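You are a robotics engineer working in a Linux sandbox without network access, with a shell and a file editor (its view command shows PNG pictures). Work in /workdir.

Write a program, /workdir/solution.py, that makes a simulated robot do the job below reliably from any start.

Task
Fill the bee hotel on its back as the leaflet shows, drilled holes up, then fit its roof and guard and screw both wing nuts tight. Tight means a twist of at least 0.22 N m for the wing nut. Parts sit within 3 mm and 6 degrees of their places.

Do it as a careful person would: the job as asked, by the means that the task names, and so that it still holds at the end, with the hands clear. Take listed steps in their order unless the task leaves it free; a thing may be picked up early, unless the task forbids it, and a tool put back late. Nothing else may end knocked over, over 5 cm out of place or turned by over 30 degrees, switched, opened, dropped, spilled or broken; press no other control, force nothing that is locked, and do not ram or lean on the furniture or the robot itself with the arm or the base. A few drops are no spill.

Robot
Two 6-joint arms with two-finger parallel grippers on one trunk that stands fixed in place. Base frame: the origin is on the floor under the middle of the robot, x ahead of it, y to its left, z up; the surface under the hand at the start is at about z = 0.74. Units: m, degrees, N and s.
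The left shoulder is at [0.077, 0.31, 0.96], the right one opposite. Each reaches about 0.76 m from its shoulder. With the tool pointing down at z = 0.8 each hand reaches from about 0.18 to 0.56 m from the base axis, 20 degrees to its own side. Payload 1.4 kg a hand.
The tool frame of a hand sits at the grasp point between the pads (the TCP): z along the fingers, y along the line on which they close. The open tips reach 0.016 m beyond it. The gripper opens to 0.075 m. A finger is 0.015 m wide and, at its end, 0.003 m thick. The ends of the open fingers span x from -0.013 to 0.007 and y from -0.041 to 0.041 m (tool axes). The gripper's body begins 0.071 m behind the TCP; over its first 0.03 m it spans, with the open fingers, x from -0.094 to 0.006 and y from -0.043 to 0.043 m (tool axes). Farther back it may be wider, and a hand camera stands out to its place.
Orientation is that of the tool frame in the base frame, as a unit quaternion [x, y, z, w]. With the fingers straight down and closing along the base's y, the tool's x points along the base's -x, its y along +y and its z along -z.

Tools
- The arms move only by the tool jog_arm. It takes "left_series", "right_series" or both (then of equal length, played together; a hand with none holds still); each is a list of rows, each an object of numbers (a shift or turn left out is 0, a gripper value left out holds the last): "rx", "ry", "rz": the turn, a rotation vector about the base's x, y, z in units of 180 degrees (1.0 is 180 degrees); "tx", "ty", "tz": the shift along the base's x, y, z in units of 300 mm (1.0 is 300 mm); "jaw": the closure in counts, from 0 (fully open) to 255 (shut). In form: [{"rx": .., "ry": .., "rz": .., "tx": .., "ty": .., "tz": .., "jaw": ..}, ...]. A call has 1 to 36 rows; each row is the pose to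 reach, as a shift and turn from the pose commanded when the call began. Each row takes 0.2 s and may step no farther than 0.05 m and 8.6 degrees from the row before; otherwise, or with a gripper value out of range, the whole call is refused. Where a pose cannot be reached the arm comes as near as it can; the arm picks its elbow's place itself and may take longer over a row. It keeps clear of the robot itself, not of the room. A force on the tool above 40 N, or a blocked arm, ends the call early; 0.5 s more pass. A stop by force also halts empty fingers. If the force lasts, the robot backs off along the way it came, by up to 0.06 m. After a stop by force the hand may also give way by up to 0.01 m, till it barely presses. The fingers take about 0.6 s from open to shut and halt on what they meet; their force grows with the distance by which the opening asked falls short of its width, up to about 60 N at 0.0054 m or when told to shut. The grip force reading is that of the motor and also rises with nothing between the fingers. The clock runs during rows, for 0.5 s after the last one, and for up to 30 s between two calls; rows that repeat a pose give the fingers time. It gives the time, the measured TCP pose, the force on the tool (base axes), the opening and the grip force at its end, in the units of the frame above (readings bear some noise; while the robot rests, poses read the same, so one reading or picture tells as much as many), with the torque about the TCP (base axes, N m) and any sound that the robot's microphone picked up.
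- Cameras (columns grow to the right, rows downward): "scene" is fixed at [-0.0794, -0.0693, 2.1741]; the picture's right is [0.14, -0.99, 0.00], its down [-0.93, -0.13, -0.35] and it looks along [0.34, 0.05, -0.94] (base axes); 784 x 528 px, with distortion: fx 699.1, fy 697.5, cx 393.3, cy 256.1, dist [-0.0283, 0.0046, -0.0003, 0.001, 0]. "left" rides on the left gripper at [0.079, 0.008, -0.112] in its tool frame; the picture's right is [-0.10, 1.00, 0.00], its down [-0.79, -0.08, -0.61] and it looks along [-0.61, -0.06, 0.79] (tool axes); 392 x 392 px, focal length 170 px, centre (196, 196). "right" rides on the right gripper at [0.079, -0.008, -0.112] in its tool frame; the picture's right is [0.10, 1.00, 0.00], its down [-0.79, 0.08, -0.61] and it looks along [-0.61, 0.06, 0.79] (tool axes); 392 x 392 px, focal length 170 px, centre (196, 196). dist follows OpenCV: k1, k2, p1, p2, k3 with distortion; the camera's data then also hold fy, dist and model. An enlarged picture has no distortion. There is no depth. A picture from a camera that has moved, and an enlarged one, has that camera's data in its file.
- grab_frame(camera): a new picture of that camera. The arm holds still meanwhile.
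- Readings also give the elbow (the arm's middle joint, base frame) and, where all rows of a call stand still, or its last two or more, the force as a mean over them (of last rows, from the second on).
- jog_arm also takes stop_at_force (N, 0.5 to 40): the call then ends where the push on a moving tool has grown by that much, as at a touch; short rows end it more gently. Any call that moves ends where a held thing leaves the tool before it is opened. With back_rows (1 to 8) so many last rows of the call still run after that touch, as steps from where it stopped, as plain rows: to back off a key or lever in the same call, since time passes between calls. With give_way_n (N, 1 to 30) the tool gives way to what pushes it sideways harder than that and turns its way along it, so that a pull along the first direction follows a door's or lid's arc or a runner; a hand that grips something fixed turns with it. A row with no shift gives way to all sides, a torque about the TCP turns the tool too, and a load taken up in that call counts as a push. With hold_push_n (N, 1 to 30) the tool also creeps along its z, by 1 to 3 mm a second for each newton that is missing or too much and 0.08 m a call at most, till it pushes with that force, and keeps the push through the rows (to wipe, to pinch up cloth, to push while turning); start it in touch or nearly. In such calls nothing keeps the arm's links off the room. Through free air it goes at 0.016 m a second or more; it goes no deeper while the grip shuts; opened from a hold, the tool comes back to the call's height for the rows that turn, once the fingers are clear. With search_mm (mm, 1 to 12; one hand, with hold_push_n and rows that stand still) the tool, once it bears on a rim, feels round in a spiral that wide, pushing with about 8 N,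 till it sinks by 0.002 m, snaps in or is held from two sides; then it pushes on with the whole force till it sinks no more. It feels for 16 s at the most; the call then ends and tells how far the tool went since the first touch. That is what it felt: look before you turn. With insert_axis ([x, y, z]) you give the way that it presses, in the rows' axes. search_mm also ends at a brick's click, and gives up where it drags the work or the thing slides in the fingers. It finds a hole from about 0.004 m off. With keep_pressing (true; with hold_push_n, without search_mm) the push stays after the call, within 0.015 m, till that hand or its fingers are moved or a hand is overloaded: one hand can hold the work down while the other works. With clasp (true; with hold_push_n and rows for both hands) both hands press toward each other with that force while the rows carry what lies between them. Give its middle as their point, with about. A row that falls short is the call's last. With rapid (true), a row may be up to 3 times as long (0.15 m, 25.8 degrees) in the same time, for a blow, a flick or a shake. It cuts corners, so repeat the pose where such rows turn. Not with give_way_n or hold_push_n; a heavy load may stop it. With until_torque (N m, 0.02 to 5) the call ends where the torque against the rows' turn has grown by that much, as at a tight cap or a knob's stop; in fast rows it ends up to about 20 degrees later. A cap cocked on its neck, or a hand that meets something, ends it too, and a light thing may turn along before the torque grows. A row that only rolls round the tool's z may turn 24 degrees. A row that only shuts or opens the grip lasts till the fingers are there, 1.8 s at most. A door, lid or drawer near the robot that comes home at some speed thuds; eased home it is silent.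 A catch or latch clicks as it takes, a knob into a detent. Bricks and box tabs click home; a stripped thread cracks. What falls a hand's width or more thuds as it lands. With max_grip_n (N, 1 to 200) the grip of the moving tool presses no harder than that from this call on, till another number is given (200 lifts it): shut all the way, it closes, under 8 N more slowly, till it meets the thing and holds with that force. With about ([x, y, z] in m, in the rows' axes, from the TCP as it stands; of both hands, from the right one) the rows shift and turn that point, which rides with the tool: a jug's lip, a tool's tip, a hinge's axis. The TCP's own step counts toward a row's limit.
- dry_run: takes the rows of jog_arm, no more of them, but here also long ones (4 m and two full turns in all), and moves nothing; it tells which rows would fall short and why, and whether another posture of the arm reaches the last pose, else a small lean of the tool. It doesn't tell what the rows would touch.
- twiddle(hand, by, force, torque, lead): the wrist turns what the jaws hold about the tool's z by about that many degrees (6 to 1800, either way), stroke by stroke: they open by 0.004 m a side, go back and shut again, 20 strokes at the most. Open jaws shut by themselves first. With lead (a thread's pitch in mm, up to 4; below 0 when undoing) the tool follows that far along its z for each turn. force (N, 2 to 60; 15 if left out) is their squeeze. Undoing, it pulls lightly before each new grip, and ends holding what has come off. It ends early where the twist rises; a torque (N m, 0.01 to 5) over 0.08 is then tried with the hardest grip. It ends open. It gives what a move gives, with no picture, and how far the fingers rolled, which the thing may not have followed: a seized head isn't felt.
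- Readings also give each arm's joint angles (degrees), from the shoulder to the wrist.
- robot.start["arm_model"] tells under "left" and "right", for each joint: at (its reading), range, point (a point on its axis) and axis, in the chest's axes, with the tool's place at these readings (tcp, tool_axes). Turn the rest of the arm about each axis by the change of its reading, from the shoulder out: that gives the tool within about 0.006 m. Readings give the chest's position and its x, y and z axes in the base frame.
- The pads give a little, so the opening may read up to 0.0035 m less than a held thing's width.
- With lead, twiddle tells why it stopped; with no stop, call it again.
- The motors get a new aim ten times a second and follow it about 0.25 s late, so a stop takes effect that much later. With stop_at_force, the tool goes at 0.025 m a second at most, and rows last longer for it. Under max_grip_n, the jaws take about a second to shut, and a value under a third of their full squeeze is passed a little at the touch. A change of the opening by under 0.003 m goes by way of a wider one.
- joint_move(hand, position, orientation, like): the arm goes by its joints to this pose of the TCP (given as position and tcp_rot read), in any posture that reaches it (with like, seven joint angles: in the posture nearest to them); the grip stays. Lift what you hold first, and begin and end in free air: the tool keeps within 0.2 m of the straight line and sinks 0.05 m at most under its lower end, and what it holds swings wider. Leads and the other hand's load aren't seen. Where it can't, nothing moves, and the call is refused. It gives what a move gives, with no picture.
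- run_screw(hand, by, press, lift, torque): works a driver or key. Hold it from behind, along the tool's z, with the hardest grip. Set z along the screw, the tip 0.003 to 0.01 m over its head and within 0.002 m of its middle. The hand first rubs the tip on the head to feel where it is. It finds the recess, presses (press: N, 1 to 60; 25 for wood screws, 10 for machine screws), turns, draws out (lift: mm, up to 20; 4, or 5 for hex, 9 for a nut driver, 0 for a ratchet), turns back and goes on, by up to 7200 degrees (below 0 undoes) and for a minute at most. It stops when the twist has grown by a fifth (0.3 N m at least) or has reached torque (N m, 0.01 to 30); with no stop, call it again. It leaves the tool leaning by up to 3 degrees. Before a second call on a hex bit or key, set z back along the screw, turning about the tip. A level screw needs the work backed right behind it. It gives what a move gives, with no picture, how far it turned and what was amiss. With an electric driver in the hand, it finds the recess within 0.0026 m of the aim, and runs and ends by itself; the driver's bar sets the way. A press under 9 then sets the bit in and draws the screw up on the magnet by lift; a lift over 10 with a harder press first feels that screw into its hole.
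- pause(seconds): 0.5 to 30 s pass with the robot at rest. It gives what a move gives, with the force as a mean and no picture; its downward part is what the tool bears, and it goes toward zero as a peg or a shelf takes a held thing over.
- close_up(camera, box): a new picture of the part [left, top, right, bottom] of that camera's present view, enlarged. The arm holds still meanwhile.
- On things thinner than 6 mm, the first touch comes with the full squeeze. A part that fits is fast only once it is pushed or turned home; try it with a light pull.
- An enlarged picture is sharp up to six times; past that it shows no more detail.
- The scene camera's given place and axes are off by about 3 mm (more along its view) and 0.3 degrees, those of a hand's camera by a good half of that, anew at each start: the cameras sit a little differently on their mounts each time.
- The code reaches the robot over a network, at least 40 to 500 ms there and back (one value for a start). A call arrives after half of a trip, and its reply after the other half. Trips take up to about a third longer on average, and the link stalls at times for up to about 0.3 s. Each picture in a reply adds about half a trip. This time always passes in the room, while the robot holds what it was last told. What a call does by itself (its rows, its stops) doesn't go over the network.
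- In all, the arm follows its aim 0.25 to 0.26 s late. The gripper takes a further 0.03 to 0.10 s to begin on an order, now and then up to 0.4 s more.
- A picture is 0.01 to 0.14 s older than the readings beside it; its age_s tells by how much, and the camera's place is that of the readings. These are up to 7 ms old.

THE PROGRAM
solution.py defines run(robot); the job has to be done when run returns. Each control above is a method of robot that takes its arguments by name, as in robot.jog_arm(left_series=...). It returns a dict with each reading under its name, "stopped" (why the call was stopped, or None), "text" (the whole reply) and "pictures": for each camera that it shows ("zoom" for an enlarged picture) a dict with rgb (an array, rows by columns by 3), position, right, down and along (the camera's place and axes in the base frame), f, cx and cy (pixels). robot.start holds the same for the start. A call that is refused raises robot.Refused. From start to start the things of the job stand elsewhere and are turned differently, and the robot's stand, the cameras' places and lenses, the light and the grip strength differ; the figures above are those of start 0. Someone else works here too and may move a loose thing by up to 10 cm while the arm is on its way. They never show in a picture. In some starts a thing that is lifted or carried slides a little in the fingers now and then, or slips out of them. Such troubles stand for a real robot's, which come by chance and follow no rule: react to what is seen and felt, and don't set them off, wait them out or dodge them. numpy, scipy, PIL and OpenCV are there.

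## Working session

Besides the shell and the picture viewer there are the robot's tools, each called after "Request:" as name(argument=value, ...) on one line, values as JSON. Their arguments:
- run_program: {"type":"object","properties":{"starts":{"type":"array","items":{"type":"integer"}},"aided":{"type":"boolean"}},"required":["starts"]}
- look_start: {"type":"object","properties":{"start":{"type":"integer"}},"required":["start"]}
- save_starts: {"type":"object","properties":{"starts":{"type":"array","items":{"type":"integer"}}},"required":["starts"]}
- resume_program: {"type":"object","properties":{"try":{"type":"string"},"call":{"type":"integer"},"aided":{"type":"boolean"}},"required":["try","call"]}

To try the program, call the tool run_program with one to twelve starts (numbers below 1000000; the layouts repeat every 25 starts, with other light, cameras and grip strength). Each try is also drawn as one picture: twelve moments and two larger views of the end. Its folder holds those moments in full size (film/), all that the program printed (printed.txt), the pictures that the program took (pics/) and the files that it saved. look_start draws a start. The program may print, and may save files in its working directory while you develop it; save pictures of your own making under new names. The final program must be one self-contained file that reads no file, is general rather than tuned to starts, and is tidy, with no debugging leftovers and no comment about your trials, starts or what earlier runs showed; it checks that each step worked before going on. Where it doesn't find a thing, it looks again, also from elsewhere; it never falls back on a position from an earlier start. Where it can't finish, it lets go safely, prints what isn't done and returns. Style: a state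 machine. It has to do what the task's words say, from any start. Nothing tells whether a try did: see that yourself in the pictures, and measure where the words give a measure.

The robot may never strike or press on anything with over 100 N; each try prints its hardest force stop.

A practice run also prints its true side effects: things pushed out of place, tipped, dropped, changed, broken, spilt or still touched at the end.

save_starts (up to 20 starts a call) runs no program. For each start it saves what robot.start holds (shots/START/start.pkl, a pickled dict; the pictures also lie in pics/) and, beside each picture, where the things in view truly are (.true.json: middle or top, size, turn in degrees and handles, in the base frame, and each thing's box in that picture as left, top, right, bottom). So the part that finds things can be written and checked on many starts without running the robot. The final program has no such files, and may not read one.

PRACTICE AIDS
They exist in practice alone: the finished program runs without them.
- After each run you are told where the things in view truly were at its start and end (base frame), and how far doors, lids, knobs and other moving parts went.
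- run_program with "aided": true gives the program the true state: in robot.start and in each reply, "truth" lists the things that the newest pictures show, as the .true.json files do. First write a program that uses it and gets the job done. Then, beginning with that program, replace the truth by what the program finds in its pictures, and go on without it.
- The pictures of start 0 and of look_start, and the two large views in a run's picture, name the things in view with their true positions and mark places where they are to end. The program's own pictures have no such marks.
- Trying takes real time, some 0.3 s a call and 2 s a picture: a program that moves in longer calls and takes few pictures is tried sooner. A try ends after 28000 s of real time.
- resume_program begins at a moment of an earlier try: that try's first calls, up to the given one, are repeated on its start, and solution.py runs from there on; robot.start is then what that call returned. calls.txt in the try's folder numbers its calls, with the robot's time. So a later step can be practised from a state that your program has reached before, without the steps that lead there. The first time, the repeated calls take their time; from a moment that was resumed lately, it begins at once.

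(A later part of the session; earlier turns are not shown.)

Request:
run_program(starts=[130,67,70,131,134,135])

```text
start 130: the program ran to its end; ended at 1544 s after 646 calls; force stops 0; side effects: hotel cane4 is still touched; picture: runs/033_start130/film.png
truly, at the start (base frame, m): hotel case middle [0.392, -0.011, 0.787], turned -122.0 degrees; long divider middle [0.605, 0.34, 0.777], turned -90.0 degrees; short divider middle [0.55, 0.34, 0.777], turned -90.0 degrees; bamboo cane middle [0.294, 0.418, 0.769], turned 139.0 degrees; bamboo cane middle [0.354, 0.392, 0.777], turned -43.0 degrees; bamboo cane middle [0.542, 0.475, 0.748], turned 180.0 degrees; bamboo cane middle [0.614, 0.131, 0.769], turned 103.0 degrees; bamboo cane middle [0.543, 0.228, 0.777], turned -137.0 degrees; bamboo cane middle [0.565, -0.036, 0.769], turned -146.0 degrees; nesting tube middle [0.276, 0.129, 0.751], turned 113.0 degrees; nesting tube middle [0.416, 0.378, 0.777], turned 98.0 degrees; nesting tube middle [0.693, 0.384, 0.769], turned 137.0 degrees; nesting tube middle [0.561, 0.147, 0.777], turned -33.0 degrees; drilled block middle [0.435, 0.489, 0.755], turned 64.0 degrees; drilled block middle [0.474, 0.264, 0.777], turned 149.0 degrees; birch log middle [0.48, 0.196, 0.777], turned -1.0 degrees
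truly, at the end (base frame, m): hotel case middle [0.387, -0.006, 0.787], turned 60.0 degrees; long divider middle [0.39, -0.008, 0.781], turned -120.0 degrees; short divider middle [0.39, -0.008, 0.781], turned 150.0 degrees; bamboo cane middle [0.323, 0.525, 0.769], turned 85.0 degrees; bamboo cane middle [0.398, -0.03, 0.781], turned 3.0 degrees; bamboo cane middle [0.542, 0.475, 0.748], turned 180.0 degrees; bamboo cane middle [0.614, 0.131, 0.769], turned 103.0 degrees; bamboo cane middle [0.399, -0.032, 0.857], turned -90.0 degrees; bamboo cane middle [0.565, -0.036, 0.769], turned -146.0 degrees; nesting tube middle [0.276, 0.129, 0.751], turned 113.0 degrees; nesting tube middle [0.693, 0.384, 0.769], turned 137.0 degrees; nesting tube middle [0.561, 0.147, 0.777], turned -33.0 degrees; drilled block middle [0.474, 0.264, 0.777], turned 149.0 degrees; birch log middle [0.48, 0.196, 0.777], turned -1.0 degrees; gable roof middle [0.652, -0.327, 0.79], turned -39.0 degrees; mesh guard middle [0.408, -0.232, 0.765], turned 17.0 degrees
no view from the side: right hand out of reach, approached as far as the arm can
no view from the side: right hand out of reach, approached as far as the arm can
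The bamboo cane does not seem right down.
pick: the fingers missed the bamboo cane
carry: the bamboo cane did not go in
carry: the bamboo cane did not go in
carry: the bamboo cane did not go in
carry: the bamboo cane did not go in
carry: the bamboo cane did not go in
carry: the bamboo cane did not go in
carry: the bamboo cane did not go in
carry: the bamboo cane did not go in
carry: the bamboo cane did not go in
carry: the bamboo cane did not go in
stopped

start 67: the program ran to its end; ended at 1125 s after 531 calls; force stops 0; side effects: none; picture: runs/033_start67/film.png
truly, at the start (base frame, m): hotel case middle [0.526, 0.005, 0.787], turned -87.0 degrees; long divider middle [0.655, 0.34, 0.777], turned -90.0 degrees; short divider middle [0.6, 0.34, 0.777], turned -90.0 degrees; bamboo cane middle [0.528, 0.506, 0.769], turned 65.0 degrees; bamboo cane middle [0.379, 0.0, 0.769], turned -132.0 degrees; bamboo cane middle [0.403, 0.066, 0.769], turned 12.0 degrees; bamboo cane middle [0.445, 0.17, 0.777], turned -72.0 degrees; bamboo cane middle [0.532, 0.438, 0.777], turned -24.0 degrees; bamboo cane middle [0.516, 0.148, 0.777], turned -180.0 degrees; nesting tube middle [0.513, 0.392, 0.777], turned -1.0 degrees; nesting tube middle [0.529, 0.21, 0.777], turned 54.0 degrees; nesting tube middle [0.334, 0.392, 0.769], turned -14.0 degrees; nesting tube middle [0.449, 0.291, 0.777], turned 47.0 degrees; drilled block middle [0.359, 0.467, 0.769], turned -156.0 degrees; drilled block middle [0.618, 0.199, 0.777], turned -45.0 degrees; birch log middle [0.383, 0.281, 0.777], turned -80.0 degrees
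truly, at the end (base frame, m): hotel case middle [0.412, -0.011, 0.787], turned -90.0 degrees; long divider middle [0.408, -0.011, 0.781], turned 90.0 degrees; short divider middle [0.408, -0.011, 0.781], turned 180.0 degrees; bamboo cane middle [0.528, 0.506, 0.769], turned 65.0 degrees; bamboo cane middle [0.39, 0.004, 0.781], turned -159.0 degrees; bamboo cane middle [0.456, 0.468, 0.769], turned 77.0 degrees; bamboo cane middle [0.445, 0.17, 0.777], turned -72.0 degrees; bamboo cane middle [0.531, 0.438, 0.777], turned -24.0 degrees; bamboo cane middle [0.516, 0.148, 0.777], turned -179.0 degrees; nesting tube middle [0.512, 0.392, 0.777], turned -1.0 degrees; nesting tube middle [0.528, 0.21, 0.777], turned 54.0 degrees; nesting tube middle [0.452, -0.063, 0.781], turned -57.0 degrees; nesting tube middle [0.448, 0.291, 0.777], turned 47.0 degrees; drilled block middle [0.359, 0.467, 0.769], turned -156.0 degrees; drilled block middle [0.618, 0.2, 0.777], turned -45.0 degrees; birch log middle [0.439, 0.02, 0.781], turned -108.0 degrees
carry: the bamboo cane left the fingers
The bee hotel is filled, and its roof, guard and nuts are on.

start 70: the program ran to its end; ended at 1021 s after 557 calls; force stops 0; side effects: none; picture: runs/033_start70/film.png
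truly, at the start (base frame, m): hotel case middle [0.425, 0.045, 0.787], turned -90.0 degrees; long divider middle [0.555, 0.39, 0.777], turned -90.0 degrees; short divider middle [0.5, 0.39, 0.777], turned -90.0 degrees; bamboo cane middle [0.471, 0.159, 0.769], turned 4.0 degrees; bamboo cane middle [0.277, 0.246, 0.777], turned 8.0 degrees; bamboo cane middle [0.431, 0.16, 0.748], turned 1.0 degrees; bamboo cane middle [0.233, 0.336, 0.769], turned -112.0 degrees; bamboo cane middle [0.236, 0.304, 0.748], turned 88.0 degrees; bamboo cane middle [0.538, 0.18, 0.769], turned -55.0 degrees; nesting tube middle [0.581, 0.271, 0.777], turned -171.0 degrees; nesting tube middle [0.254, 0.162, 0.769], turned 35.0 degrees; nesting tube middle [0.498, 0.282, 0.777], turned 165.0 degrees; nesting tube middle [0.369, 0.163, 0.769], turned -89.0 degrees; drilled block middle [0.397, 0.578, 0.769], turned -39.0 degrees; drilled block middle [0.454, 0.355, 0.777], turned -128.0 degrees; birch log middle [0.265, 0.065, 0.769], turned -63.0 degrees
truly, at the end (base frame, m): hotel case middle [0.309, 0.03, 0.787], turned -89.0 degrees; long divider middle [0.305, 0.03, 0.781], turned -89.0 degrees; short divider middle [0.305, 0.03, 0.781], turned -179.0 degrees; bamboo cane middle [0.288, 0.044, 0.793], turned -18.0 degrees; bamboo cane middle [0.273, 0.067, 0.76], turned 1.0 degrees; bamboo cane middle [0.43, 0.161, 0.748], turned 1.0 degrees; bamboo cane middle [0.233, 0.336, 0.769], turned -112.0 degrees; bamboo cane middle [0.235, 0.303, 0.748], turned 88.0 degrees; bamboo cane middle [0.538, 0.18, 0.769], turned -55.0 degrees; nesting tube middle [0.581, 0.271, 0.777], turned -171.0 degrees; nesting tube middle [0.254, 0.162, 0.769], turned 35.0 degrees; nesting tube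 middle [0.349, -0.022, 0.781], turned -171.0 degrees; nesting tube middle [0.369, 0.163, 0.769], turned -89.0 degrees; drilled block middle [0.397, 0.578, 0.769], turned -39.0 degrees; drilled block middle [0.454, 0.355, 0.777], turned -128.0 degrees; birch log middle [0.335, 0.069, 0.781], turned -49.0 degrees
The bamboo cane does not seem right down.
The nesting tube does not seem right down.
The bee hotel is filled, and its roof, guard and nuts are on.

start 131: the program ran to its end; ended at 1031 s after 542 calls; force stops 0; side effects: none; picture: runs/033_start131/film.png
truly, at the start (base frame, m): hotel case middle [0.476, -0.055, 0.787], turned -90.0 degrees; long divider middle [0.605, 0.29, 0.777], turned -90.0 degrees; short divider middle [0.55, 0.29, 0.777], turned -90.0 degrees; bamboo cane middle [0.327, 0.015, 0.769], turned 163.0 degrees; bamboo cane middle [0.383, 0.324, 0.777], turned -36.0 degrees; bamboo cane middle [0.521, 0.373, 0.777], turned -90.0 degrees; bamboo cane middle [0.498, 0.151, 0.777], turned -45.0 degrees; bamboo cane middle [0.594, -0.146, 0.769], turned -105.0 degrees; bamboo cane middle [0.292, -0.092, 0.769], turned 88.0 degrees; nesting tube middle [0.33, 0.3, 0.777], turned 74.0 degrees; nesting tube middle [0.356, -0.03, 0.769], turned -3.0 degrees; nesting tube middle [0.427, 0.418, 0.769], turned 55.0 degrees; nesting tube middle [0.316, 0.429, 0.769], turned -25.0 degrees; drilled block middle [0.611, 0.063, 0.773], turned 139.0 degrees; drilled block middle [0.531, 0.096, 0.777], turned 88.0 degrees; birch log middle [0.778, 0.269, 0.769], turned -134.0 degrees
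truly, at the end (base frame, m): hotel case middle [0.389, -0.031, 0.787], turned 120.0 degrees; long divider middle [0.393, -0.029, 0.781], turned -60.0 degrees; short divider middle [0.392, -0.029, 0.781], turned -150.0 degrees; bamboo cane middle [0.379, 0.156, 0.777], turned 173.0 degrees; bamboo cane middle [0.382, 0.324, 0.777], turned -36.0 degrees; bamboo cane middle [0.52, 0.374, 0.777], turned -90.0 degrees; bamboo cane middle [0.498, 0.152, 0.777], turned -45.0 degrees; bamboo cane middle [0.594, -0.146, 0.769], turned -105.0 degrees; bamboo cane middle [0.425, -0.056, 0.793], turned 98.0 degrees; nesting tube middle [0.329, 0.3, 0.777], turned 74.0 degrees; nesting tube middle [0.43, -0.442, 0.777], turned -78.0 degrees; nesting tube middle [0.427, 0.418, 0.769], turned 55.0 degrees; drilled block middle [0.635, 0.047, 0.755], turned -41.0 degrees; drilled block middle [0.531, 0.097, 0.777], turned 89.0 degrees; birch log middle [0.778, 0.269, 0.769], turned -134.0 degrees; gable roof middle [0.537, -0.507, 0.791], turned -100.0 degrees
The bamboo cane does not seem right down.
Not done: 1 x bamboo cane, 1 x nesting tube, 1 x birch log, 1 x roof.

start 134: the program ran to its end; ended at 964 s after 477 calls; force stops 0; side effects: none; picture: runs/033_start134/film.png
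truly, at the start (base frame, m): hotel case middle [0.447, -0.059, 0.787], turned 15.0 degrees; long divider middle [0.605, 0.29, 0.777], turned -90.0 degrees; short divider middle [0.55, 0.29, 0.777], turned -90.0 degrees; bamboo cane middle [0.28, 0.073, 0.769], turned -159.0 degrees; bamboo cane middle [0.283, 0.355, 0.769], turned -113.0 degrees; bamboo cane middle [0.581, -0.001, 0.769], turned -141.0 degrees; bamboo cane middle [0.507, 0.223, 0.777], turned 53.0 degrees; bamboo cane middle [0.316, -0.148, 0.769], turned -141.0 degrees; bamboo cane middle [0.623, -0.156, 0.769], turned -171.0 degrees; nesting tube middle [0.3, 0.401, 0.769], turned 129.0 degrees; nesting tube middle [0.384, 0.316, 0.777], turned -75.0 degrees; nesting tube middle [0.281, 0.259, 0.769], turned 144.0 degrees; nesting tube middle [0.313, 0.019, 0.769], turned -120.0 degrees; drilled block middle [0.37, 0.449, 0.769], turned 135.0 degrees; drilled block middle [0.726, 0.24, 0.769], turned 96.0 degrees; birch log middle [0.497, 0.079, 0.775], turned 97.0 degrees
truly, at the end (base frame, m): hotel case middle [0.403, -0.059, 0.787], turned 120.0 degrees; long divider middle [0.407, -0.057, 0.781], turned -60.0 degrees; short divider middle [0.406, -0.056, 0.781], turned 30.0 degrees; bamboo cane middle [0.429, -0.061, 0.781], turned -171.0 degrees; bamboo cane middle [0.283, 0.355, 0.769], turned -113.0 degrees; bamboo cane middle [0.581, -0.001, 0.769], turned -141.0 degrees; bamboo cane middle [0.506, 0.224, 0.777], turned 53.0 degrees; bamboo cane middle [0.313, -0.62, 0.769], turned 175.0 degrees; bamboo cane middle [0.623, -0.156, 0.769], turned -171.0 degrees; nesting tube middle [0.3, 0.401, 0.769], turned 129.0 degrees; nesting tube middle [0.383, 0.317, 0.777], turned -75.0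 degrees; nesting tube middle [0.281, 0.259, 0.769], turned 144.0 degrees; nesting tube middle [0.342, -0.034, 0.781], turned -151.0 degrees; drilled block middle [0.37, 0.449, 0.769], turned 135.0 degrees; drilled block middle [0.726, 0.24, 0.769], turned 96.0 degrees; birch log middle [0.397, -0.101, 0.781], turned 18.0 degrees
The bamboo cane does not seem right down.
The bee hotel is filled, and its roof, guard and nuts are on.

start 135: the program ran to its end; ended at 935 s after 503 calls; force stops 0; side effects: none; picture: runs/033_start135/film.png
truly, at the start (base frame, m): hotel case middle [0.447, 0.024, 0.787], turned 94.0 degrees; long divider middle [0.605, 0.34, 0.777], turned -90.0 degrees; short divider middle [0.55, 0.34, 0.777], turned -90.0 degrees; bamboo cane middle [0.457, 0.198, 0.777], turned -45.0 degrees; bamboo cane middle [0.28, 0.28, 0.769], turned -82.0 degrees; bamboo cane middle [0.318, 0.052, 0.769], turned -122.0 degrees; bamboo cane middle [0.531, 0.196, 0.777], turned -55.0 degrees; bamboo cane middle [0.617, 0.08, 0.769], turned -7.0 degrees; bamboo cane middle [0.483, 0.39, 0.777], turned -18.0 degrees; nesting tube middle [0.41, 0.163, 0.777], turned 173.0 degrees; nesting tube middle [0.32, 0.108, 0.769], turned 35.0 degrees; nesting tube middle [0.299, 0.215, 0.769], turned 162.0 degrees; nesting tube middle [0.286, 0.477, 0.751], turned -168.0 degrees; drilled block middle [0.459, 0.478, 0.769], turned 146.0 degrees; drilled block middle [0.559, 0.484, 0.755], turned -130.0 degrees; birch log middle [0.49, 0.275, 0.777], turned 147.0 degrees
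truly, at the end (base frame, m): hotel case middle [0.405, -0.007, 0.787], turned 60.0 degrees; long divider middle [0.409, -0.009, 0.781], turned -120.0 degrees; short divider middle [0.409, -0.009, 0.781], turned 150.0 degrees; bamboo cane middle [0.404, -0.05, 0.793], turned 62.0 degrees; bamboo cane middle [0.392, 0.382, 0.777], turned -97.0 degrees; bamboo cane middle [0.531, 0.196, 0.777], turned -55.0 degrees; bamboo cane middle [0.617, 0.08, 0.769], turned -7.0 degrees; bamboo cane middle [0.483, 0.39, 0.777], turned -18.0 degrees; nesting tube middle [0.41, 0.163, 0.777], turned 173.0 degrees; nesting tube middle [0.32, 0.108, 0.769], turned 35.0 degrees; nesting tube middle [0.299, 0.215, 0.769], turned 162.0 degrees; drilled block middle [0.459, 0.478, 0.769], turned 146.0 degrees; drilled block middle [0.559, 0.484, 0.755], turned -130.0 degrees; birch log middle [0.49, 0.275, 0.777], turned 147.0 degrees; gable roof middle [0.606, -0.347, 0.791], turned -118.0 degrees; mesh guard middle [0.381, -0.189, 0.767], turned -30.0 degrees
The bamboo cane does not seem right down.
Not done: 1 x bamboo cane, 1 x nesting tube, 1 x birch log, 1 x roof.
```

```bash
cd /workdir; for s in 130 70 131 135; do echo "=== $s"; n=$(grep -n "INJECT hooked" runs/033_start$s/log.txt | head -1 | cut -d: -f1); tail -n +$((n-8)) runs/033_start$s/log.txt | head -42 | sed -E 's/ +/ /g; s/ sag .*//' | grep -v "^INSPECT\|^PICK\|^CARRY" | cut -c1-190; done
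```

```text
=== 130
 glance 248 q0.76 [-0.2 -1.1 -1.1 0.3 -0. -0. ]
 grasp 251 [-1.9 0.7 1.3 -0.2 0.1 0. ] gap 16.5 of 18.0
 side q0.82 [-1.1 1.5 -3.7 0.7 -0.5 0.4] across 0.57
 hotel 253 q0.89 [ 1.5 -1.4 -0.7 -0.4 0.1 -0. ] both q0.80 [-0.4 -1.2 0. -0.6 0.2 0. ] foot [ 0.8 1.5 89.7]
 hotel 259 q0.88 [-0.1 -0.5 0.1 -0. 0. 0. ] load q0.86 [-0.3 -0.1 0.5 0.1 0. -0. ] foot [ 2.5 1.7 68.5]
 hotel 262 q0.88 [ 1.3 1.1 -0.2 0. -0.1 0.1] load q0.85 [-0.2 -0.1 0.4 0.1 0. -0. ] foot [ 0. -1. 73.1]
 INJECT hooked
VERIFY 268 t573 cpu55 #15
 hotel 270 q0.90 [-0.8 -0.6 0.5 -0. 0. -0.1]
 part 271 q0.19 [ 0.3 -0. -0.9 -0.3 -0.7 0. ]
 hotel 273 q0.81 [-0.8 2.3 0.4 0.7 -0.2 0.3]
 part 274 q0.20 [-0.2 0.1 8.8 -0.1 -0.5 -0. ]
 hotel 276 q0.90 [ 0.9 -0.7 1.1 -0.3 -0.2 0. ]
 part 277 q0.15 [-0.1 -0.1 0.6 -0.3 -0.4 0. ]
 hooked 277 q0.90 [ -0.1 3.8 25.1 -0.5 -6.1 -45.2]
CHOOSE 277 t584 cpu56 #15
 plan r bamboo cane (0.397 -0.026 0.809) yaw 0 tilt 6 r0.43 lean 6 skew 0 gap 40 -> place lean 0 cost 1.7 0.8s
 again 282 q0.98 2 [-0.3 -0.1 -0.5 0.1 0. 2.9]
 plan r bamboo cane (0.397 -0.026 0.809) yaw 3 tilt 6 r0.43 lean 6 skew 0 gap 40 -> place lean 0 cost 1.8 0.6s
 glance 285 q0.84 [-0.1 1.7 -1.3 0. -0.2 0.2]
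 grasp 287 [ 0.5 -0.3 1.7 0. -0. -0.1] gap 0.0 of 18.0
 SETBACK 287 Setback the fingers missed the bamboo cane
RECOVER 287 t612 cpu58 #15
CHOOSE 289 t614 cpu58 #15
 plan r bamboo cane (0.397 -0.024 0.807) yaw 3 tilt 6 r0.44 lean 6 skew 0 gap 40 -> place lean 0 cost 2.0 0.9s
 again 293 q0.38 2 [ 1.3 0.4 0. 0. 0. -0.9]
SEARCH 293 t622 cpu59 #15
 found missing {} 0s
CHOOSE 301 t639 cpu59 #15
 plan l bamboo cane (0.290 0.420 0.769) yaw -0 tilt 0 r0.26 lean 0 skew 0 gap 40 -> place lean 0 cost 1.9 0.7s
 again 306 q0.96 2 [ 0.7 0.4 -0.4 0.1 0. -0.2]
 plan l bamboo cane (0.291 0.420 0.768) yaw -0 tilt 0 r0.26 lean 0 skew 0 gap 40 -> place lean 0 cost 1.9 0.2s
 glance 309 q0.69 [-1. -0.1 -1.3 0.3 0.3 0. ]
 grasp 312 [-1.3 -1.1 1.5 -0.1 0.1 -0.1] gap 16.2 of 18.0
=== 70
 plan l bamboo cane (0.275 0.247 0.777) yaw 0 tilt 0 r0.22 lean 0 skew 0 gap 40 -> place lean 1 cost 1.5 0.3s
 glance 229 q0.59 [-0.2 -1.3 -1.5 -0.2 0.2 0. ]
 grasp 232 [-1.4 1.2 -0.4 0.1 0.3 0.1] gap 15.9 of 18.0
 side q0.89 [ 2.3 4.7 -1.8 0.6 -0.4 0.4] across 0.81
 hotel 234 q0.89 [-0.2 -1. -0. -0.2 0.1 -0.1] both q0.85 [ 0.1 -1.8 -0.1 0.4 0.1 0. ] foot [ 0.4 -1.1 90.5]
 hotel 240 q0.89 [ 0.4 0.8 0.1 0. -0. 0.1] load q0.89 [-0.2 -0. 0.4 -0. 0.1 -0. ] foot [ 1.7 0.1 70.6]
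 INJECT hooked
VERIFY 246 t418 cpu57 #15
 hotel 248 q0.84 [-0.5 -0.2 0.1 0.2 0. -0. ]
 part 249 q0.18 [ 0.2 -0.2 -1.9 -0.4 -0.2 0. ]
 hotel 251 q0.82 [ 1.4 1.7 -0.6 0. -0.5 0. ]
 part 252 q0.31 [ 0.2 -0.1 -0.4 0.3 0.5 -0. ]
 hotel 254 q0.87 [-0.8 -0.9 0. 0. 0.4 0.1]
 part 255 q0.20 [ 0.3 0.2 0. -0. 0.1 -0. ]
 hooked 255 q0.50 [ -1.9 1.7 16.7 -39.3 -14.3 29.7]
CHOOSE 255 t426 cpu58 #15
 plan l bamboo cane (0.275 0.061 0.792) yaw 9 tilt 42 r0.32 lean 27 skew 0 gap 29 -> place lean 15 cost 7.7 2.9s
 again 259 q0.51 2 [ 2.1 0.4 -0.1 -0. -0. -4.9]
 plan l bamboo cane (0.277 0.061 0.792) yaw 4 tilt 42 r0.32 lean 27 skew 0 gap 29 -> place lean 15 cost 7.2 2.0s
 glance 262 q0.24 [-4.9 4.2 -0.6 -0.3 -0.2 0.2]
CHOOSE 262 t444 cpu64 #15
 plan l bamboo cane (0.277 0.061 0.792) yaw 4 tilt 42 r0.32 lean 27 skew 0 gap 29 -> place lean 15 cost 9.2 2.3s
 again 266 q0.58 2 [ 1. 1.2 -0.1 -0. -0. -1.7]
 plan l bamboo cane (0.279 0.062 0.792) yaw 2 tilt 42 r0.32 lean 35 skew 7 gap 29 -> place lean 5 cost 8.9 2.0s
 glance 269 q0.15 [-6.4 -1. -0.4 -0.1 -0. -0.7]
CHOOSE 269 t460 cpu68 #15
 plan l bamboo cane (0.279 0.062 0.792) yaw 2 tilt 42 r0.32 lean 17 skew 0 gap 29 -> place lean 24 cost 10.0 2.6s
 again 273 q0.52 2 [-2.1 -2.2 -0.1 -0. -0. 1.8]
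 plan l bamboo cane (0.276 0.060 0.792) yaw 4 tilt 42 r0.32 lean 32 skew 0 gap 29 -> place lean 10 cost 8.6 1.9s
 glance 276 q0.12 [-5.9 -6. 0.3 -0.1 -0.2 1.7]
CHOOSE 276 t478 cpu73 #15
 plan l bamboo cane (0.276 0.060 0.792) yaw 4 tilt 42 r0.32 lean 32 skew 0 gap 29 -> place lean 10 cost 10.6 2.7s
 again 280 q0.38 2 [-2.4 1.9 -0.2 0. -0. 6.6]
=== 131
 glance 255 q0.79 [ 0.6 0.6 0.5 -0.1 -0.2 -0. ]
 grasp 258 [-0.3 -0.8 0.1 -0. 0.2 0. ] gap 15.8 of 18.0
 side q0.91 [-0.3 -0.4 -1.9 -0. -0.2 -0.2] across 0.82
 hotel 260 q0.77 [-0.5 1.3 -0.2 0. 0.4 0.3] both q0.90 [ 0.4 1.4 0.1 0.2 -0.7 -0. ] SLID foot [-0.7 -1.6 89.1]
 hotel 266 q0.77 [-0.2 0.9 0.3 0.1 0. 0.1] load q0.84 [-0. -0. 0.1 0. 0. -0. ] foot [-2.4 0.8 69. ]
 hotel 269 q0.78 [-0.1 0.3 0.1 0.1 0. -0. ] load q0.88 [-0. -0. 0.2 0. 0. -0. ] foot [-0.1 -0.5 70.6]
 INJECT hooked
VERIFY 275 t510 cpu55 #15
 hotel 277 q0.77 [-0.1 -0.4 -0.3 -0. -0. 0.1]
 part 278 q0.28 [ 0.2 -0.1 1. 0.8 0.7 -0. ]
 hotel 280 q0.74 [ 1.3 -0.4 0.1 0. -0.4 -0.2]
 part 281 q0.15 [ 0.2 -0.1 0.4 0.1 0.1 0. ]
 hotel 283 q0.78 [-0.7 0.3 0. -0.1 0.3 -0. ]
 part 284 q0.24 [ 0. -0.1 -1.5 0.5 0.5 0. ]
 hooked 284 q0.94 [ -0.3 -1.2 22.8 41.1 35.9 -30.3]
CHOOSE 284 t519 cpu56 #15
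 plan l bamboo cane (0.379 0.155 0.777) yaw -45 tilt 0 r0.35 lean 0 skew 0 gap 40 -> spot (0.37 0.50) yaw 30 tilt 0 lean 0 cost 9.0 1.9s
 again 289 q1.01 2 [-0.2 1.1 -0.5 0. -0. -0. ]
 plan l bamboo cane (0.378 0.157 0.777) yaw -45 tilt 0 r0.35 lean 0 skew 0 gap 40 -> spot (0.37 0.50) yaw 30 tilt 0 lean 0 cost 9.0 0.4s
 glance 292 q0.74 [ 0.5 0.5 -1.2 0.1 0.1 0. ]
 grasp 295 [-1.5 0.8 -0.3 -0. 0.2 0. ] gap 16.2 of 18.0
 hotel 283 q0.78 [-0.7 0.3 0. -0.1 0.3 -0. ] load q0.69 [-0.8 -1.1 -0.2 0.1 -0.5 0. ] 
CHOOSE 302 t560 cpu59 #15
 plan l bamboo cane (0.378 0.155 0.777) yaw -30 tilt 0 r0.35 lean 0 skew 0 gap 40 -> spot (0.37 0.50) yaw 30 tilt 0 lean 0 cost 9.0 1.6s
 again 306 q0.95 2 [ 0.7 1. -0.4 -0.1 0. 0. ]
 plan l bamboo cane (0.379 0.156 0.777) yaw -30 tilt 0 r0.35 lean 0 skew 0 gap 40 -> spot (0.37 0.50) yaw 30 tilt 0 lean 0 cost 9.0 0.4s
 glance 309 q0.68 [ 0. -0.2 -1.2 0.1 0. 0. ]
 grasp 312 [-1. 1. -0.1 -0. 0.1 0.2] gap 16.0 of 18.0
 load q0.76 [ 0.9 -1.1 0.1 0.1 0.3 0. ] 
CHOOSE 319 t592 cpu61 #15
 plan l bamboo cane (0.379 0.155 0.777) yaw -30 tilt 0 r0.35 lean 0 skew 0 gap 40 -> spot (0.37 0.50) yaw 30 tilt 0 lean 0 cost 9.0 1.6s
 again 323 q0.95 2 [-0.1 -0. -0.4 -0.1 -0. 0. ]
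 plan l bamboo cane (0.379 0.155 0.777) yaw -30 tilt 0 r0.35 lean 0 skew 0 gap 40 -> spot (0.37 0.50) yaw 30 tilt 0 lean 0 cost 9.0 0.4s
=== 135
 plan l bamboo cane (0.459 0.198 0.776) yaw 0 tilt 0 r0.41 lean 0 skew 0 gap 40 -> place lean 0 cost 2.0 0.3s
 glance 220 q0.63 [-0.8 0.6 -1.6 0.1 0.1 -0. ]
 grasp 223 [-0.5 1.8 -0.5 0.1 0. 0.2] gap 15.7 of 18.0
 side q0.79 [-1.6 3.2 -4.6 0.8 -0.4 0.1] across 0.41
 hotel 225 q0.84 [ 1.6 -2.6 -0.6 -0.3 -0.1 -0. ] both q0.85 [-1.6 -0.6 -0.9 -0. -0.3 -0. ] foot [ 1.2 1.8 94.2]
 hotel 231 q0.85 [ 0.5 0.7 0.2 -0. -0.1 0.1] load q0.86 [-0. 0. 0.2 0.1 0.1 -0. ] foot [-1.4 -0.7 70.8]
 INJECT hooked
VERIFY 237 t421 cpu54 #15
 hotel 239 q0.83 [-1. -0.4 -0. -0. 0.2 -0.1]
 part 240 q0.24 [ 0.3 -0.1 1. -0.3 -0.3 0. ]
 hotel 242 q0.79 [-0.1 1.7 0.7 0.2 -0. 0.1]
 part 243 q0.22 [ 0. 0.6 10.5 -0.2 -0.1 0. ]
 hotel 245 q0.77 [-1.1 0.5 -0.8 0. 0. -0.1]
 part 246 q0.23 [-0. 0.1 0.1 -0.5 0.3 -0. ]
 hooked 246 q0.91 [ -0.1 -0. 22.4 52.4 -1.4 -59.3]
CHOOSE 246 t431 cpu55 #15
 plan l bamboo cane (0.319 0.052 0.769) yaw 0 tilt 0 r0.36 lean 15 skew 0 gap 40 -> spot (0.39 0.38) yaw 15 tilt 0 lean 15 cost 10.0 4.3s
 again 250 q0.98 2 [ 1.1 -1.8 -0. -0.1 -0. 0.1]
 plan l bamboo cane (0.320 0.050 0.769) yaw 0 tilt 0 r0.36 lean 20 skew 0 gap 40 -> spot (0.39 0.38) yaw 15 tilt 0 lean 20 cost 10.4 1.9s
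 glance 253 q0.80 [-1.1 0.2 0.3 -0.2 -0.3 0. ]
 grasp 256 [-0.8 0.4 -1.2 0.2 0. -0.2] gap 16.7 of 18.0
 hotel 245 q0.77 [-1.1 0.5 -0.8 0. 0. -0.1] load q0.83 [ 0.2 -0.8 2.4 0.3 1.1 -0.1] SLID 
CHOOSE 263 t471 cpu62 #15
 plan l bamboo cane (0.392 0.252 0.777) yaw -15 tilt 0 r0.34 lean 0 skew 0 gap 40 -> spot (0.39 0.38) yaw 15 tilt 0 lean 0 cost 9.0 2.6s
 again 267 q0.97 2 [-0.2 0.4 -0.5 0.1 0. -0. ]
 plan l bamboo cane (0.391 0.252 0.777) yaw -15 tilt 0 r0.33 lean 0 skew 0 gap 40 -> spot (0.39 0.38) yaw 15 tilt 0 lean 0 cost 9.0 0.4s
 glance 270 q0.69 [-0.4 -0.2 -1.2 0.2 -0.2 -0. ]
 grasp 273 [ 1.1 -0.6 1.3 -0.3 -0.2 -0.2] gap 16.8 of 18.0
 load q0.72 [ 0.3 -0.7 0.8 0.3 0.2 -0. ] 
CHOOSE 280 t507 cpu66 #15
 plan l bamboo cane (0.392 0.383 0.777) yaw 0 tilt 0 r0.34 lean 0 skew 0 gap 40 -> spot (0.39 0.38) yaw 15 tilt 0 lean 0 cost 9.0 3.0s
 again 284 q0.93 2 [ 1. 0.6 -0.5 0.2 0. 0. ]
 plan l bamboo cane (0.393 0.384 0.776) yaw 0 tilt 0 r0.34 lean 0 skew 0 gap 40 -> spot (0.39 0.38) yaw 15 tilt 0 lean 0 cost 9.0 0.4s
```

```bash
cd /workdir; for s in 67 70 134; do echo "=== $s"; n=$(grep -n "INJECT log" runs/033_start$s/log.txt | head -1 | cut -d: -f1); tail -n +$n runs/033_start$s/log.txt | sed -E 's/ +/ /g; s/ sag .*//' | grep "INJ\|lower\|centr\|part\|^ hotel\|plan\|!\|SETB" | cut -c1-330; done; grep -h "jump\| ! " runs/033_start*/log.txt | grep -v "jump [12] " | cut -c1-200
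```

```text
=== 67
 INJECT log
 lower 368 goal 16 ok (-2.0 -0.0 51) (-1.4 -0.0 30) (-0.6 0.5 16)
 hotel 373 q0.85 [ 0.1 0.1 0.3 0.1 -0. 0. ]
 part 374 q0.94 [ 0.1 -3.8 0.7 -0. -0.2 0. ]
 centre 374 [ 3.9 -0.1]
 hotel 379 q0.77 [ 2.1 1.6 1.2 0.5 -0.3 0.4]
 hotel 382 q0.77 [-0.2 0.8 0.1 0. 0.1 0.1]
 centred 386
 hotel 388 q0.80 [ 0.3 -0.4 0.4 -0.2 -0.2 0.1]
 part 389 q0.90 [ 1.4 -4.2 0.4 -0. 0. 0. ]
 centre 389 [4.3 1.3]
 hotel 393 q0.83 [-1.2 -1.8 -1.8 -0.3 -0.3 -0.5]
 hotel 395 q0.81 [-0.3 -0.2 -0.4 -0.1 0. -0. ]
 centred 399
 hotel 401 q0.81 [-0.2 -0.4 0.3 -0.2 0.1 -0. ]
 part 402 q0.91 [ 2. -6.1 0.4 -0. 0.1 -0. ]
 centre 402 [6.2 2.1]
 hotel 406 q0.85 [-1. -1.9 0.1 -0.1 0.6 -0.2]
 hotel 409 q0.86 [ 1. 0.9 -0.2 -0. -0.1 0.1]
 centred 413
 hotel 415 q0.83 [-0.1 0.1 0.5 0.1 -0. -0. ]
 part 416 q0.97 [-0.3 -5.1 0.6 -0. -0.1 0. ]
 plan r roof (0.681 -0.393 0.785) yaw 175 tilt 1 r0.63 lean 30 skew 0 gap 31 -> place lean 30 cost 7.4 0.0s
 plan r roof (0.680 -0.394 0.786) yaw 175 tilt 1 r0.63 lean 30 skew 0 gap 31 -> place lean 30 cost 7.4 0.0s
 hotel 431 q0.83 [ 0.2 2.3 -0.6 0.6 -0.1 0.4] both q0.77 [ 0.8 0.3 -1. -0.2 -0.2 -0. ] SLID foot [ 4.1 -0.6 94.2]
 hotel 437 q0.83 [ 0.5 -0.7 -0.2 -0.1 0. -0. ] load q0.83 [-0.3 0. -0.1 0.4 0.4 -0. ] foot [ 0.6 -0.2 73.4]
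 hotel 440 q0.83 [-1.5 1.7 -0.3 0.1 -0. 0.1] load q0.83 [-0.2 -0. -0.2 0.4 0.4 -0. ] foot [ 0.4 0.9 81.3]
 INJECT roof 2.5 1
 lower 456 goal 40 STUCK (0.7 -0.0 57) (-1.0 -0.8 53) N+1 (-0.9 0.0 55) [49] (1.3 0.8 53) N-1 (4.2 0.1 54) [57] (-0.9 -0.7 53) w(1.5 0.1 54) (-0.6 -0.7 53) w(0.2 0.9 53) (-2.1 -0.1 53) (0.8 0.7 73)
 hotel 458 q0.84 [ 1.8 -2. 0.1 -0.1 0.1 -0.2]
 INJECT roof -2.5 1
 lower 467 goal 40 ok (-2.3 -2.6 65) w(4.3 -1.9 57) (2.4 -1.7 54) (0.1 -2.4 53) N+1 (-4.8 -1.0 54) [43] (-0.1 -1.4 44) (0.0 -1.6 35)
 hotel 471 q0.82 [-1. 1.1 0.1 0.1 -0.1 0.2]
 INJECT roof 0 2.5
 lower 479 goal 40 ok (-0.2 0.1 58) (-0.7 0.9 54) N+1 (-4.7 -1.4 56) [43] (-1.4 -0.1 50) (-1.3 -0.2 46) (-1.3 -0.2 39)
 hotel 483 q0.86 [ 0.3 -0.6 0. -0.1 0. -0.1]
 INJECT roof 4 0.5
 lower 499 goal 40 STUCK (-0.4 0.7 61) (-0.6 1.1 60) (-1.2 1.1 54) N+1 (-2.8 0.2 56) [50] (-1.3 2.0 54) N-1 (5.1 0.5 59) [57] (-4.7 -0.7 53) w(2.6 0.1 53) (1.8 0.1 53) w(2.4 0.9 54) (2.1 1.2 53) (0.7 0.9 76)
 hotel 501 q0.84 [ 0.1 0.2 0.2 -0. -0. -0. ]
 INJECT roof -4 0.5
 lower 509 goal 40 ok (1.0 0.3 58) (-0.2 0.5 53) N+1 (-4.5 0.0 54) [43] (0.4 -0.2 48) (0.2 -0.6 42) (0.3 -0.7 36)
 hotel 513 q0.82 [-1.1 0.8 0.1 0.1 -0. 0.2]
 lower 523 goal 0 ok (0.2 0.4 60) (0.2 0.8 59) (-0.7 1.1 54) N+1 (-3.4 1.4 57) [44] (0.1 2.1 49) (0.3 1.8 44) (0.4 1.0 22) (0.5 1.2 0)
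 hotel 528 q0.90 [ 0.8 -1.9 0. -0.1 -0.1 -0.4]
 part 529 q0.83 [-0. 1.1 -1.6 -0.1 -0.1 0.3]
=== 70
 INJECT log
 lower 407 goal 19 ok (0.6 -0.6 53) (0.2 -0.8 31) (-0.8 -2.2 19)
 hotel 412 q0.83 [-0.3 0.7 0. 0. -0. 0.1]
 part 413 q0.88 [-2.3 4.6 1. 0.1 -0. 0. ]
 centre 413 [-4.7 -2.3]
 hotel 417 q0.85 [1.5 4.6 0.2 0.9 0.1 0.3]
 hotel 419 q0.86 [ 0.3 0.2 0.1 0. -0. -0.1]
 centred 423
 hotel 425 q0.85 [-1. 0.3 0.7 -0. 0. 0.3]
 part 426 q0.95 [-0.6 2.7 0.2 0.1 -0.2 -0. ]
 centre 426 [-2.7 -0.7]
 hotel 430 q0.88 [ 0.8 0.2 -0.7 0. -0.1 -0.1]
 hotel 432 q0.86 [-0.9 0.5 0.2 0. 0. 0.1]
 centred 436
 hotel 438 q0.87 [-0.6 -0.2 -0.1 -0.3 0.1 0.1]
 part 439 q0.89 [ 0.3 3.4 0.6 0.3 -0.2 -0. ]
 centre 439 [-3.3 0.2]
 hotel 443 q0.85 [ 0.1 -4.6 -0. -0.6 0. -0.4]
 hotel 445 q0.84 [ 0.2 -0.6 -0.1 -0.1 -0. -0. ]
 centred 449
 hotel 451 q0.83 [-0.4 0.2 0.1 0.1 0.1 -0. ]
 part 452 q0.97 [-1. 2.3 0.9 -0. -0.1 0. ]
 plan r roof (0.627 -0.276 0.784) yaw -140 tilt 9 r0.57 lean 22 skew 0 gap 31 -> place lean 29 cost 6.2 0.0s
 plan r roof (0.627 -0.278 0.784) yaw -140 tilt 9 r0.57 lean 22 skew 0 gap 31 -> place lean 29 cost 6.2 0.0s
 hotel 467 q0.83 [ 1.9 2.6 -1. 0.5 -0.6 0.1] both q0.80 [ 1. 0.7 -1.3 -0.2 -1.2 -0.1] SLID foot [ 0.5 -2.5 95.7]
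 hotel 473 q0.85 [ 0.9 -0.6 -0.7 0.3 0.1 -0. ] load q0.85 [-0.4 0.3 -0.2 0.3 0.9 0.1] foot [-3.4 1. 77.7]
 hotel 476 q0.84 [-1.8 0.8 -0.2 -0.1 0. 0.3] load q0.84 [-0.4 0.2 -0.3 0.3 0.9 0.1] foot [-0.7 1.8 77.5]
 INJECT roof 2.5 1
 lower 484 goal 40 ok (-1.1 0.4 58) (-1.7 0.6 53) N+1 (-3.5 -0.5 55) [47] (-1.1 0.3 46) (-1.2 -0.1 36)
 hotel 488 q0.88 [ 0.6 -1. 0. 0.1 -0. -0.5]
 INJECT roof -2.5 1
 lower 495 goal 40 ok (0.7 -0.6 57) (-0.4 -1.1 53) N+1 (-4.0 -1.6 54) [45] (1.7 -1.0 45) (1.3 -1.7 34)
 hotel 499 q0.85 [-0.1 0.1 -0.2 -0. -0.1 -0. ]
 INJECT roof 0 2.5
 lower 507 goal 40 ok (1.3 -1.3 59) (-0.1 -1.0 53) N+1 (-4.1 -2.7 55) [46] (-0.5 -1.2 47) (-0.7 -1.1 43) (-0.6 -1.2 36)
 hotel 511 q0.84 [ 0.8 -0.7 -0.1 0. 0. -0.1]
 INJECT roof 4 0.5
 lower 526 goal 40 STUCK (-0.5 -1.8 58) (-1.7 0.7 53) N+1 (-3.2 1.0 55) [52] (2.9 -1.5 53) N-1 (4.3 -0.8 57) [54] (-3.9 -1.6 53) w(1.8 0.3 53) (1.5 0.7 53) w(0.8 -0.3 53) (0.5 -0.0 53) (-1.1 2.2 77)
 hotel 528 q0.86 [-0.1 -0.3 0.4 -0.1 -0. 0. ]
 INJECT roof -4 0.5
 lower 536 goal 40 ok (-0.1 -0.4 57) (-2.4 -1.0 53) N+1 (-4.8 -1.2 54) [44] (1.2 -0.9 47) (1.6 -0.6 39) (1.2 -1.0 37)
 hotel 540 q0.84 [-0.6 0.8 -0.2 0.1 0. 0.1]
 lower 549 goal 0 ok (0.1 -0.5 58) (-0.6 -0.2 53) N+1 (-5.0 -0.2 55) [47] (-0.9 0.2 44) (-0.4 -0.2 25) (-1.3 0.4 3) (-1.4 0.5 0)
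 hotel 554 q0.89 [-0.7 -0.1 -0.2 -0.1 0.1 0.1]
 part 555 q0.86 [ 0.8 0.6 -0.9 -0.3 -0.1 0.3]
=== 134
 INJECT log
 lower 320 goal 16 ok (-1.3 0.0 53) (-0.9 0.4 31) (-0.8 0.3 17)
 hotel 325 q0.89 [-0.1 0.7 0.5 0. -0.1 0.1]
 part 326 q0.86 [-2.6 2.5 0.6 0.1 -0.2 -0. ]
 centre 326 [3.6 1. ]
 hotel 329 q0.86 [ 0.3 0.5 -0.4 0.1 -0.2 0. ]
 hotel 331 q0.88 [ 0.2 -0.5 -0.2 -0. 0. -0.1]
 centred 335
 hotel 337 q0.88 [-0.3 0.2 0.2 0. -0. 0. ]
 part 338 q0.90 [-1. 1.9 1.6 0.2 -0.2 -0. ]
 plan r roof (0.607 -0.384 0.786) yaw -133 tilt 0 r0.55 lean 20 skew 0 gap 31 -> spot (0.37 -0.53) yaw 165 tilt 0 lean 20 cost 20.7 0.2s
 plan r roof (0.605 -0.384 0.788) yaw -133 tilt 1 r0.55 lean 19 skew 0 gap 31 -> spot (0.37 -0.53) yaw 165 tilt 0 lean 20 cost 20.7 0.2s
 hotel 337 q0.88 [-0.3 0.2 0.2 0. -0. 0. ] load q0.90 [ 0.8 1.4 -0.4 -0. -0.2 -0. ] 
 plan r bamboo cane (0.316 -0.148 0.769) yaw 0 tilt 0 r0.30 lean 10 skew 0 gap 40 -> spot (0.31 -0.62) yaw -60 tilt 0 lean 10 cost 9.7 0.4s
 plan r bamboo cane (0.316 -0.148 0.769) yaw -0 tilt 0 r0.30 lean 10 skew 0 gap 40 -> spot (0.31 -0.62) yaw -60 tilt 0 lean 10 cost 9.8 0.4s
 plan r roof (0.369 -0.552 0.783) yaw 180 tilt 0 r0.40 lean 0 skew 0 gap 31 -> place lean 0 cost 1.5 0.0s
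 plan r roof (0.369 -0.554 0.783) yaw 180 tilt 1 r0.40 lean 1 skew 0 gap 31 -> place lean 0 cost 1.5 0.0s
 hotel 386 q0.88 [0.1 2.4 0.6 0. 0.2 0.1] both q0.81 [-0.5 0.7 -1.3 -0.6 0.5 0.2] foot [-1.2 0.1 96.7]
 hotel 392 q0.85 [ 0.6 -1.2 0.1 -0. -0.1 -0.2] load q0.83 [-0. -0.1 0.3 0.5 -0.2 0.1] foot [-1.2 -0.3 76. ]
 hotel 395 q0.87 [-0.9 1.2 -0.2 -0. 0.1 0.2] load q0.82 [ 0. 0. -0.4 -0.3 0.1 -0.1] foot [-0.5 -0.1 77.2]
 INJECT roof 2.5 1
 lower 407 goal 40 ok (-0.4 0.4 58) (-0.1 0.3 52) N+1 (-2.5 -0.7 56) [55] (0.3 -1.8 52) N-1 (5.1 -0.4 54) [40] (-2.3 -2.2 46) (-2.3 -1.5 41) (-2.1 -1.9 37)
 hotel 411 q0.85 [ 0.1 -0.1 0.4 0.1 0. -0. ]
 INJECT roof -2.5 1
 lower 419 goal 40 ok (0.6 0.4 58) (0.7 0.5 51) N+1 (-4.2 -0.7 56) [43] (1.1 -1.2 46) (1.2 -0.9 41) (1.2 -0.6 36)
 hotel 423 q0.88 [ 0.8 -1.1 -0.3 -0. -0.1 -0.2]
 INJECT roof 0 2.5
 lower 430 goal 40 ok (-0.3 0.4 58) (-0.0 0.5 52) N+1 (-3.1 -0.7 55) [45] (0.3 -1.6 44) (0.4 -1.6 36)
 hotel 434 q0.88 [-0.7 0.9 -0.3 -0. 0. 0.2]
 INJECT roof 4 0.5
 lower 445 goal 40 ok (-0.1 0.0 58) (-0.0 0.2 52) N+1 (-3.8 -1.5 56) [55] (0.0 -1.4 52) N-1 (3.9 -1.0 55) [40] (-3.3 -1.6 46) (-3.3 -1.4 41) (-3.3 -1.6 36)
 hotel 449 q0.85 [0.1 0.1 0.4 0. 0. 0. ]
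 INJECT roof -4 0.5
 lower 456 goal 40 ok (0.7 0.0 58) (0.6 -0.0 52) N+1 (-4.6 -1.5 55) [42] (1.8 -1.0 45) (2.2 -1.1 36)
 hotel 460 q0.86 [ 0.9 -1.3 -0.1 -0. -0. -0.1]
 lower 469 goal -0 ok (-0.3 0.5 58) (-0.4 0.4 52) N+1 (-3.1 -1.1 56) [44] (0.6 0.5 44) (0.1 0.0 23) (0.3 -0.2 0) (0.7 -0.3 -0)
 hotel 474 q0.91 [-1.2 1. -0.3 -0.1 0. 0.2]
 part 475 q0.93 [ 0.9 0.5 -2.2 0.2 0.1 -0.2]
      ! 156 right hand out of reach, approached as far as the arm can: row 14 (row 14: the arm would meet the other arm; short by 0.02 m and 2.0 degrees)
    jump 157 right [-0.1 -0.1  0.1 -0.  -0.1  0. ]
    jump 160 left [ 0.1  0.1  3.7 -0.1 -0.2 -0.1]
      ! 169 right hand out of reach, approached as far as the arm can: row 14 (row 14: the arm would meet the other arm; short by 0.022 m and 2.0 degrees)
    jump 170 right [ 0.1 -0.1  0.3 -0.  -0.1  0.1]
    jump 190 left [-0.3  0.6  0.2 -0.1  0.1 -0. ]
      ! 153 heard: thud
      ! 153 stopped in row 25 (left hand): the held thing left the tool; the commanded pose is now the measured one
    jump 157 left [-0.4 -0.2 -0.7 -0.   0.   0.1]
    jump 200 right [-0.1  0.2  1.1 -0.2 -0.1 -0.2]
```

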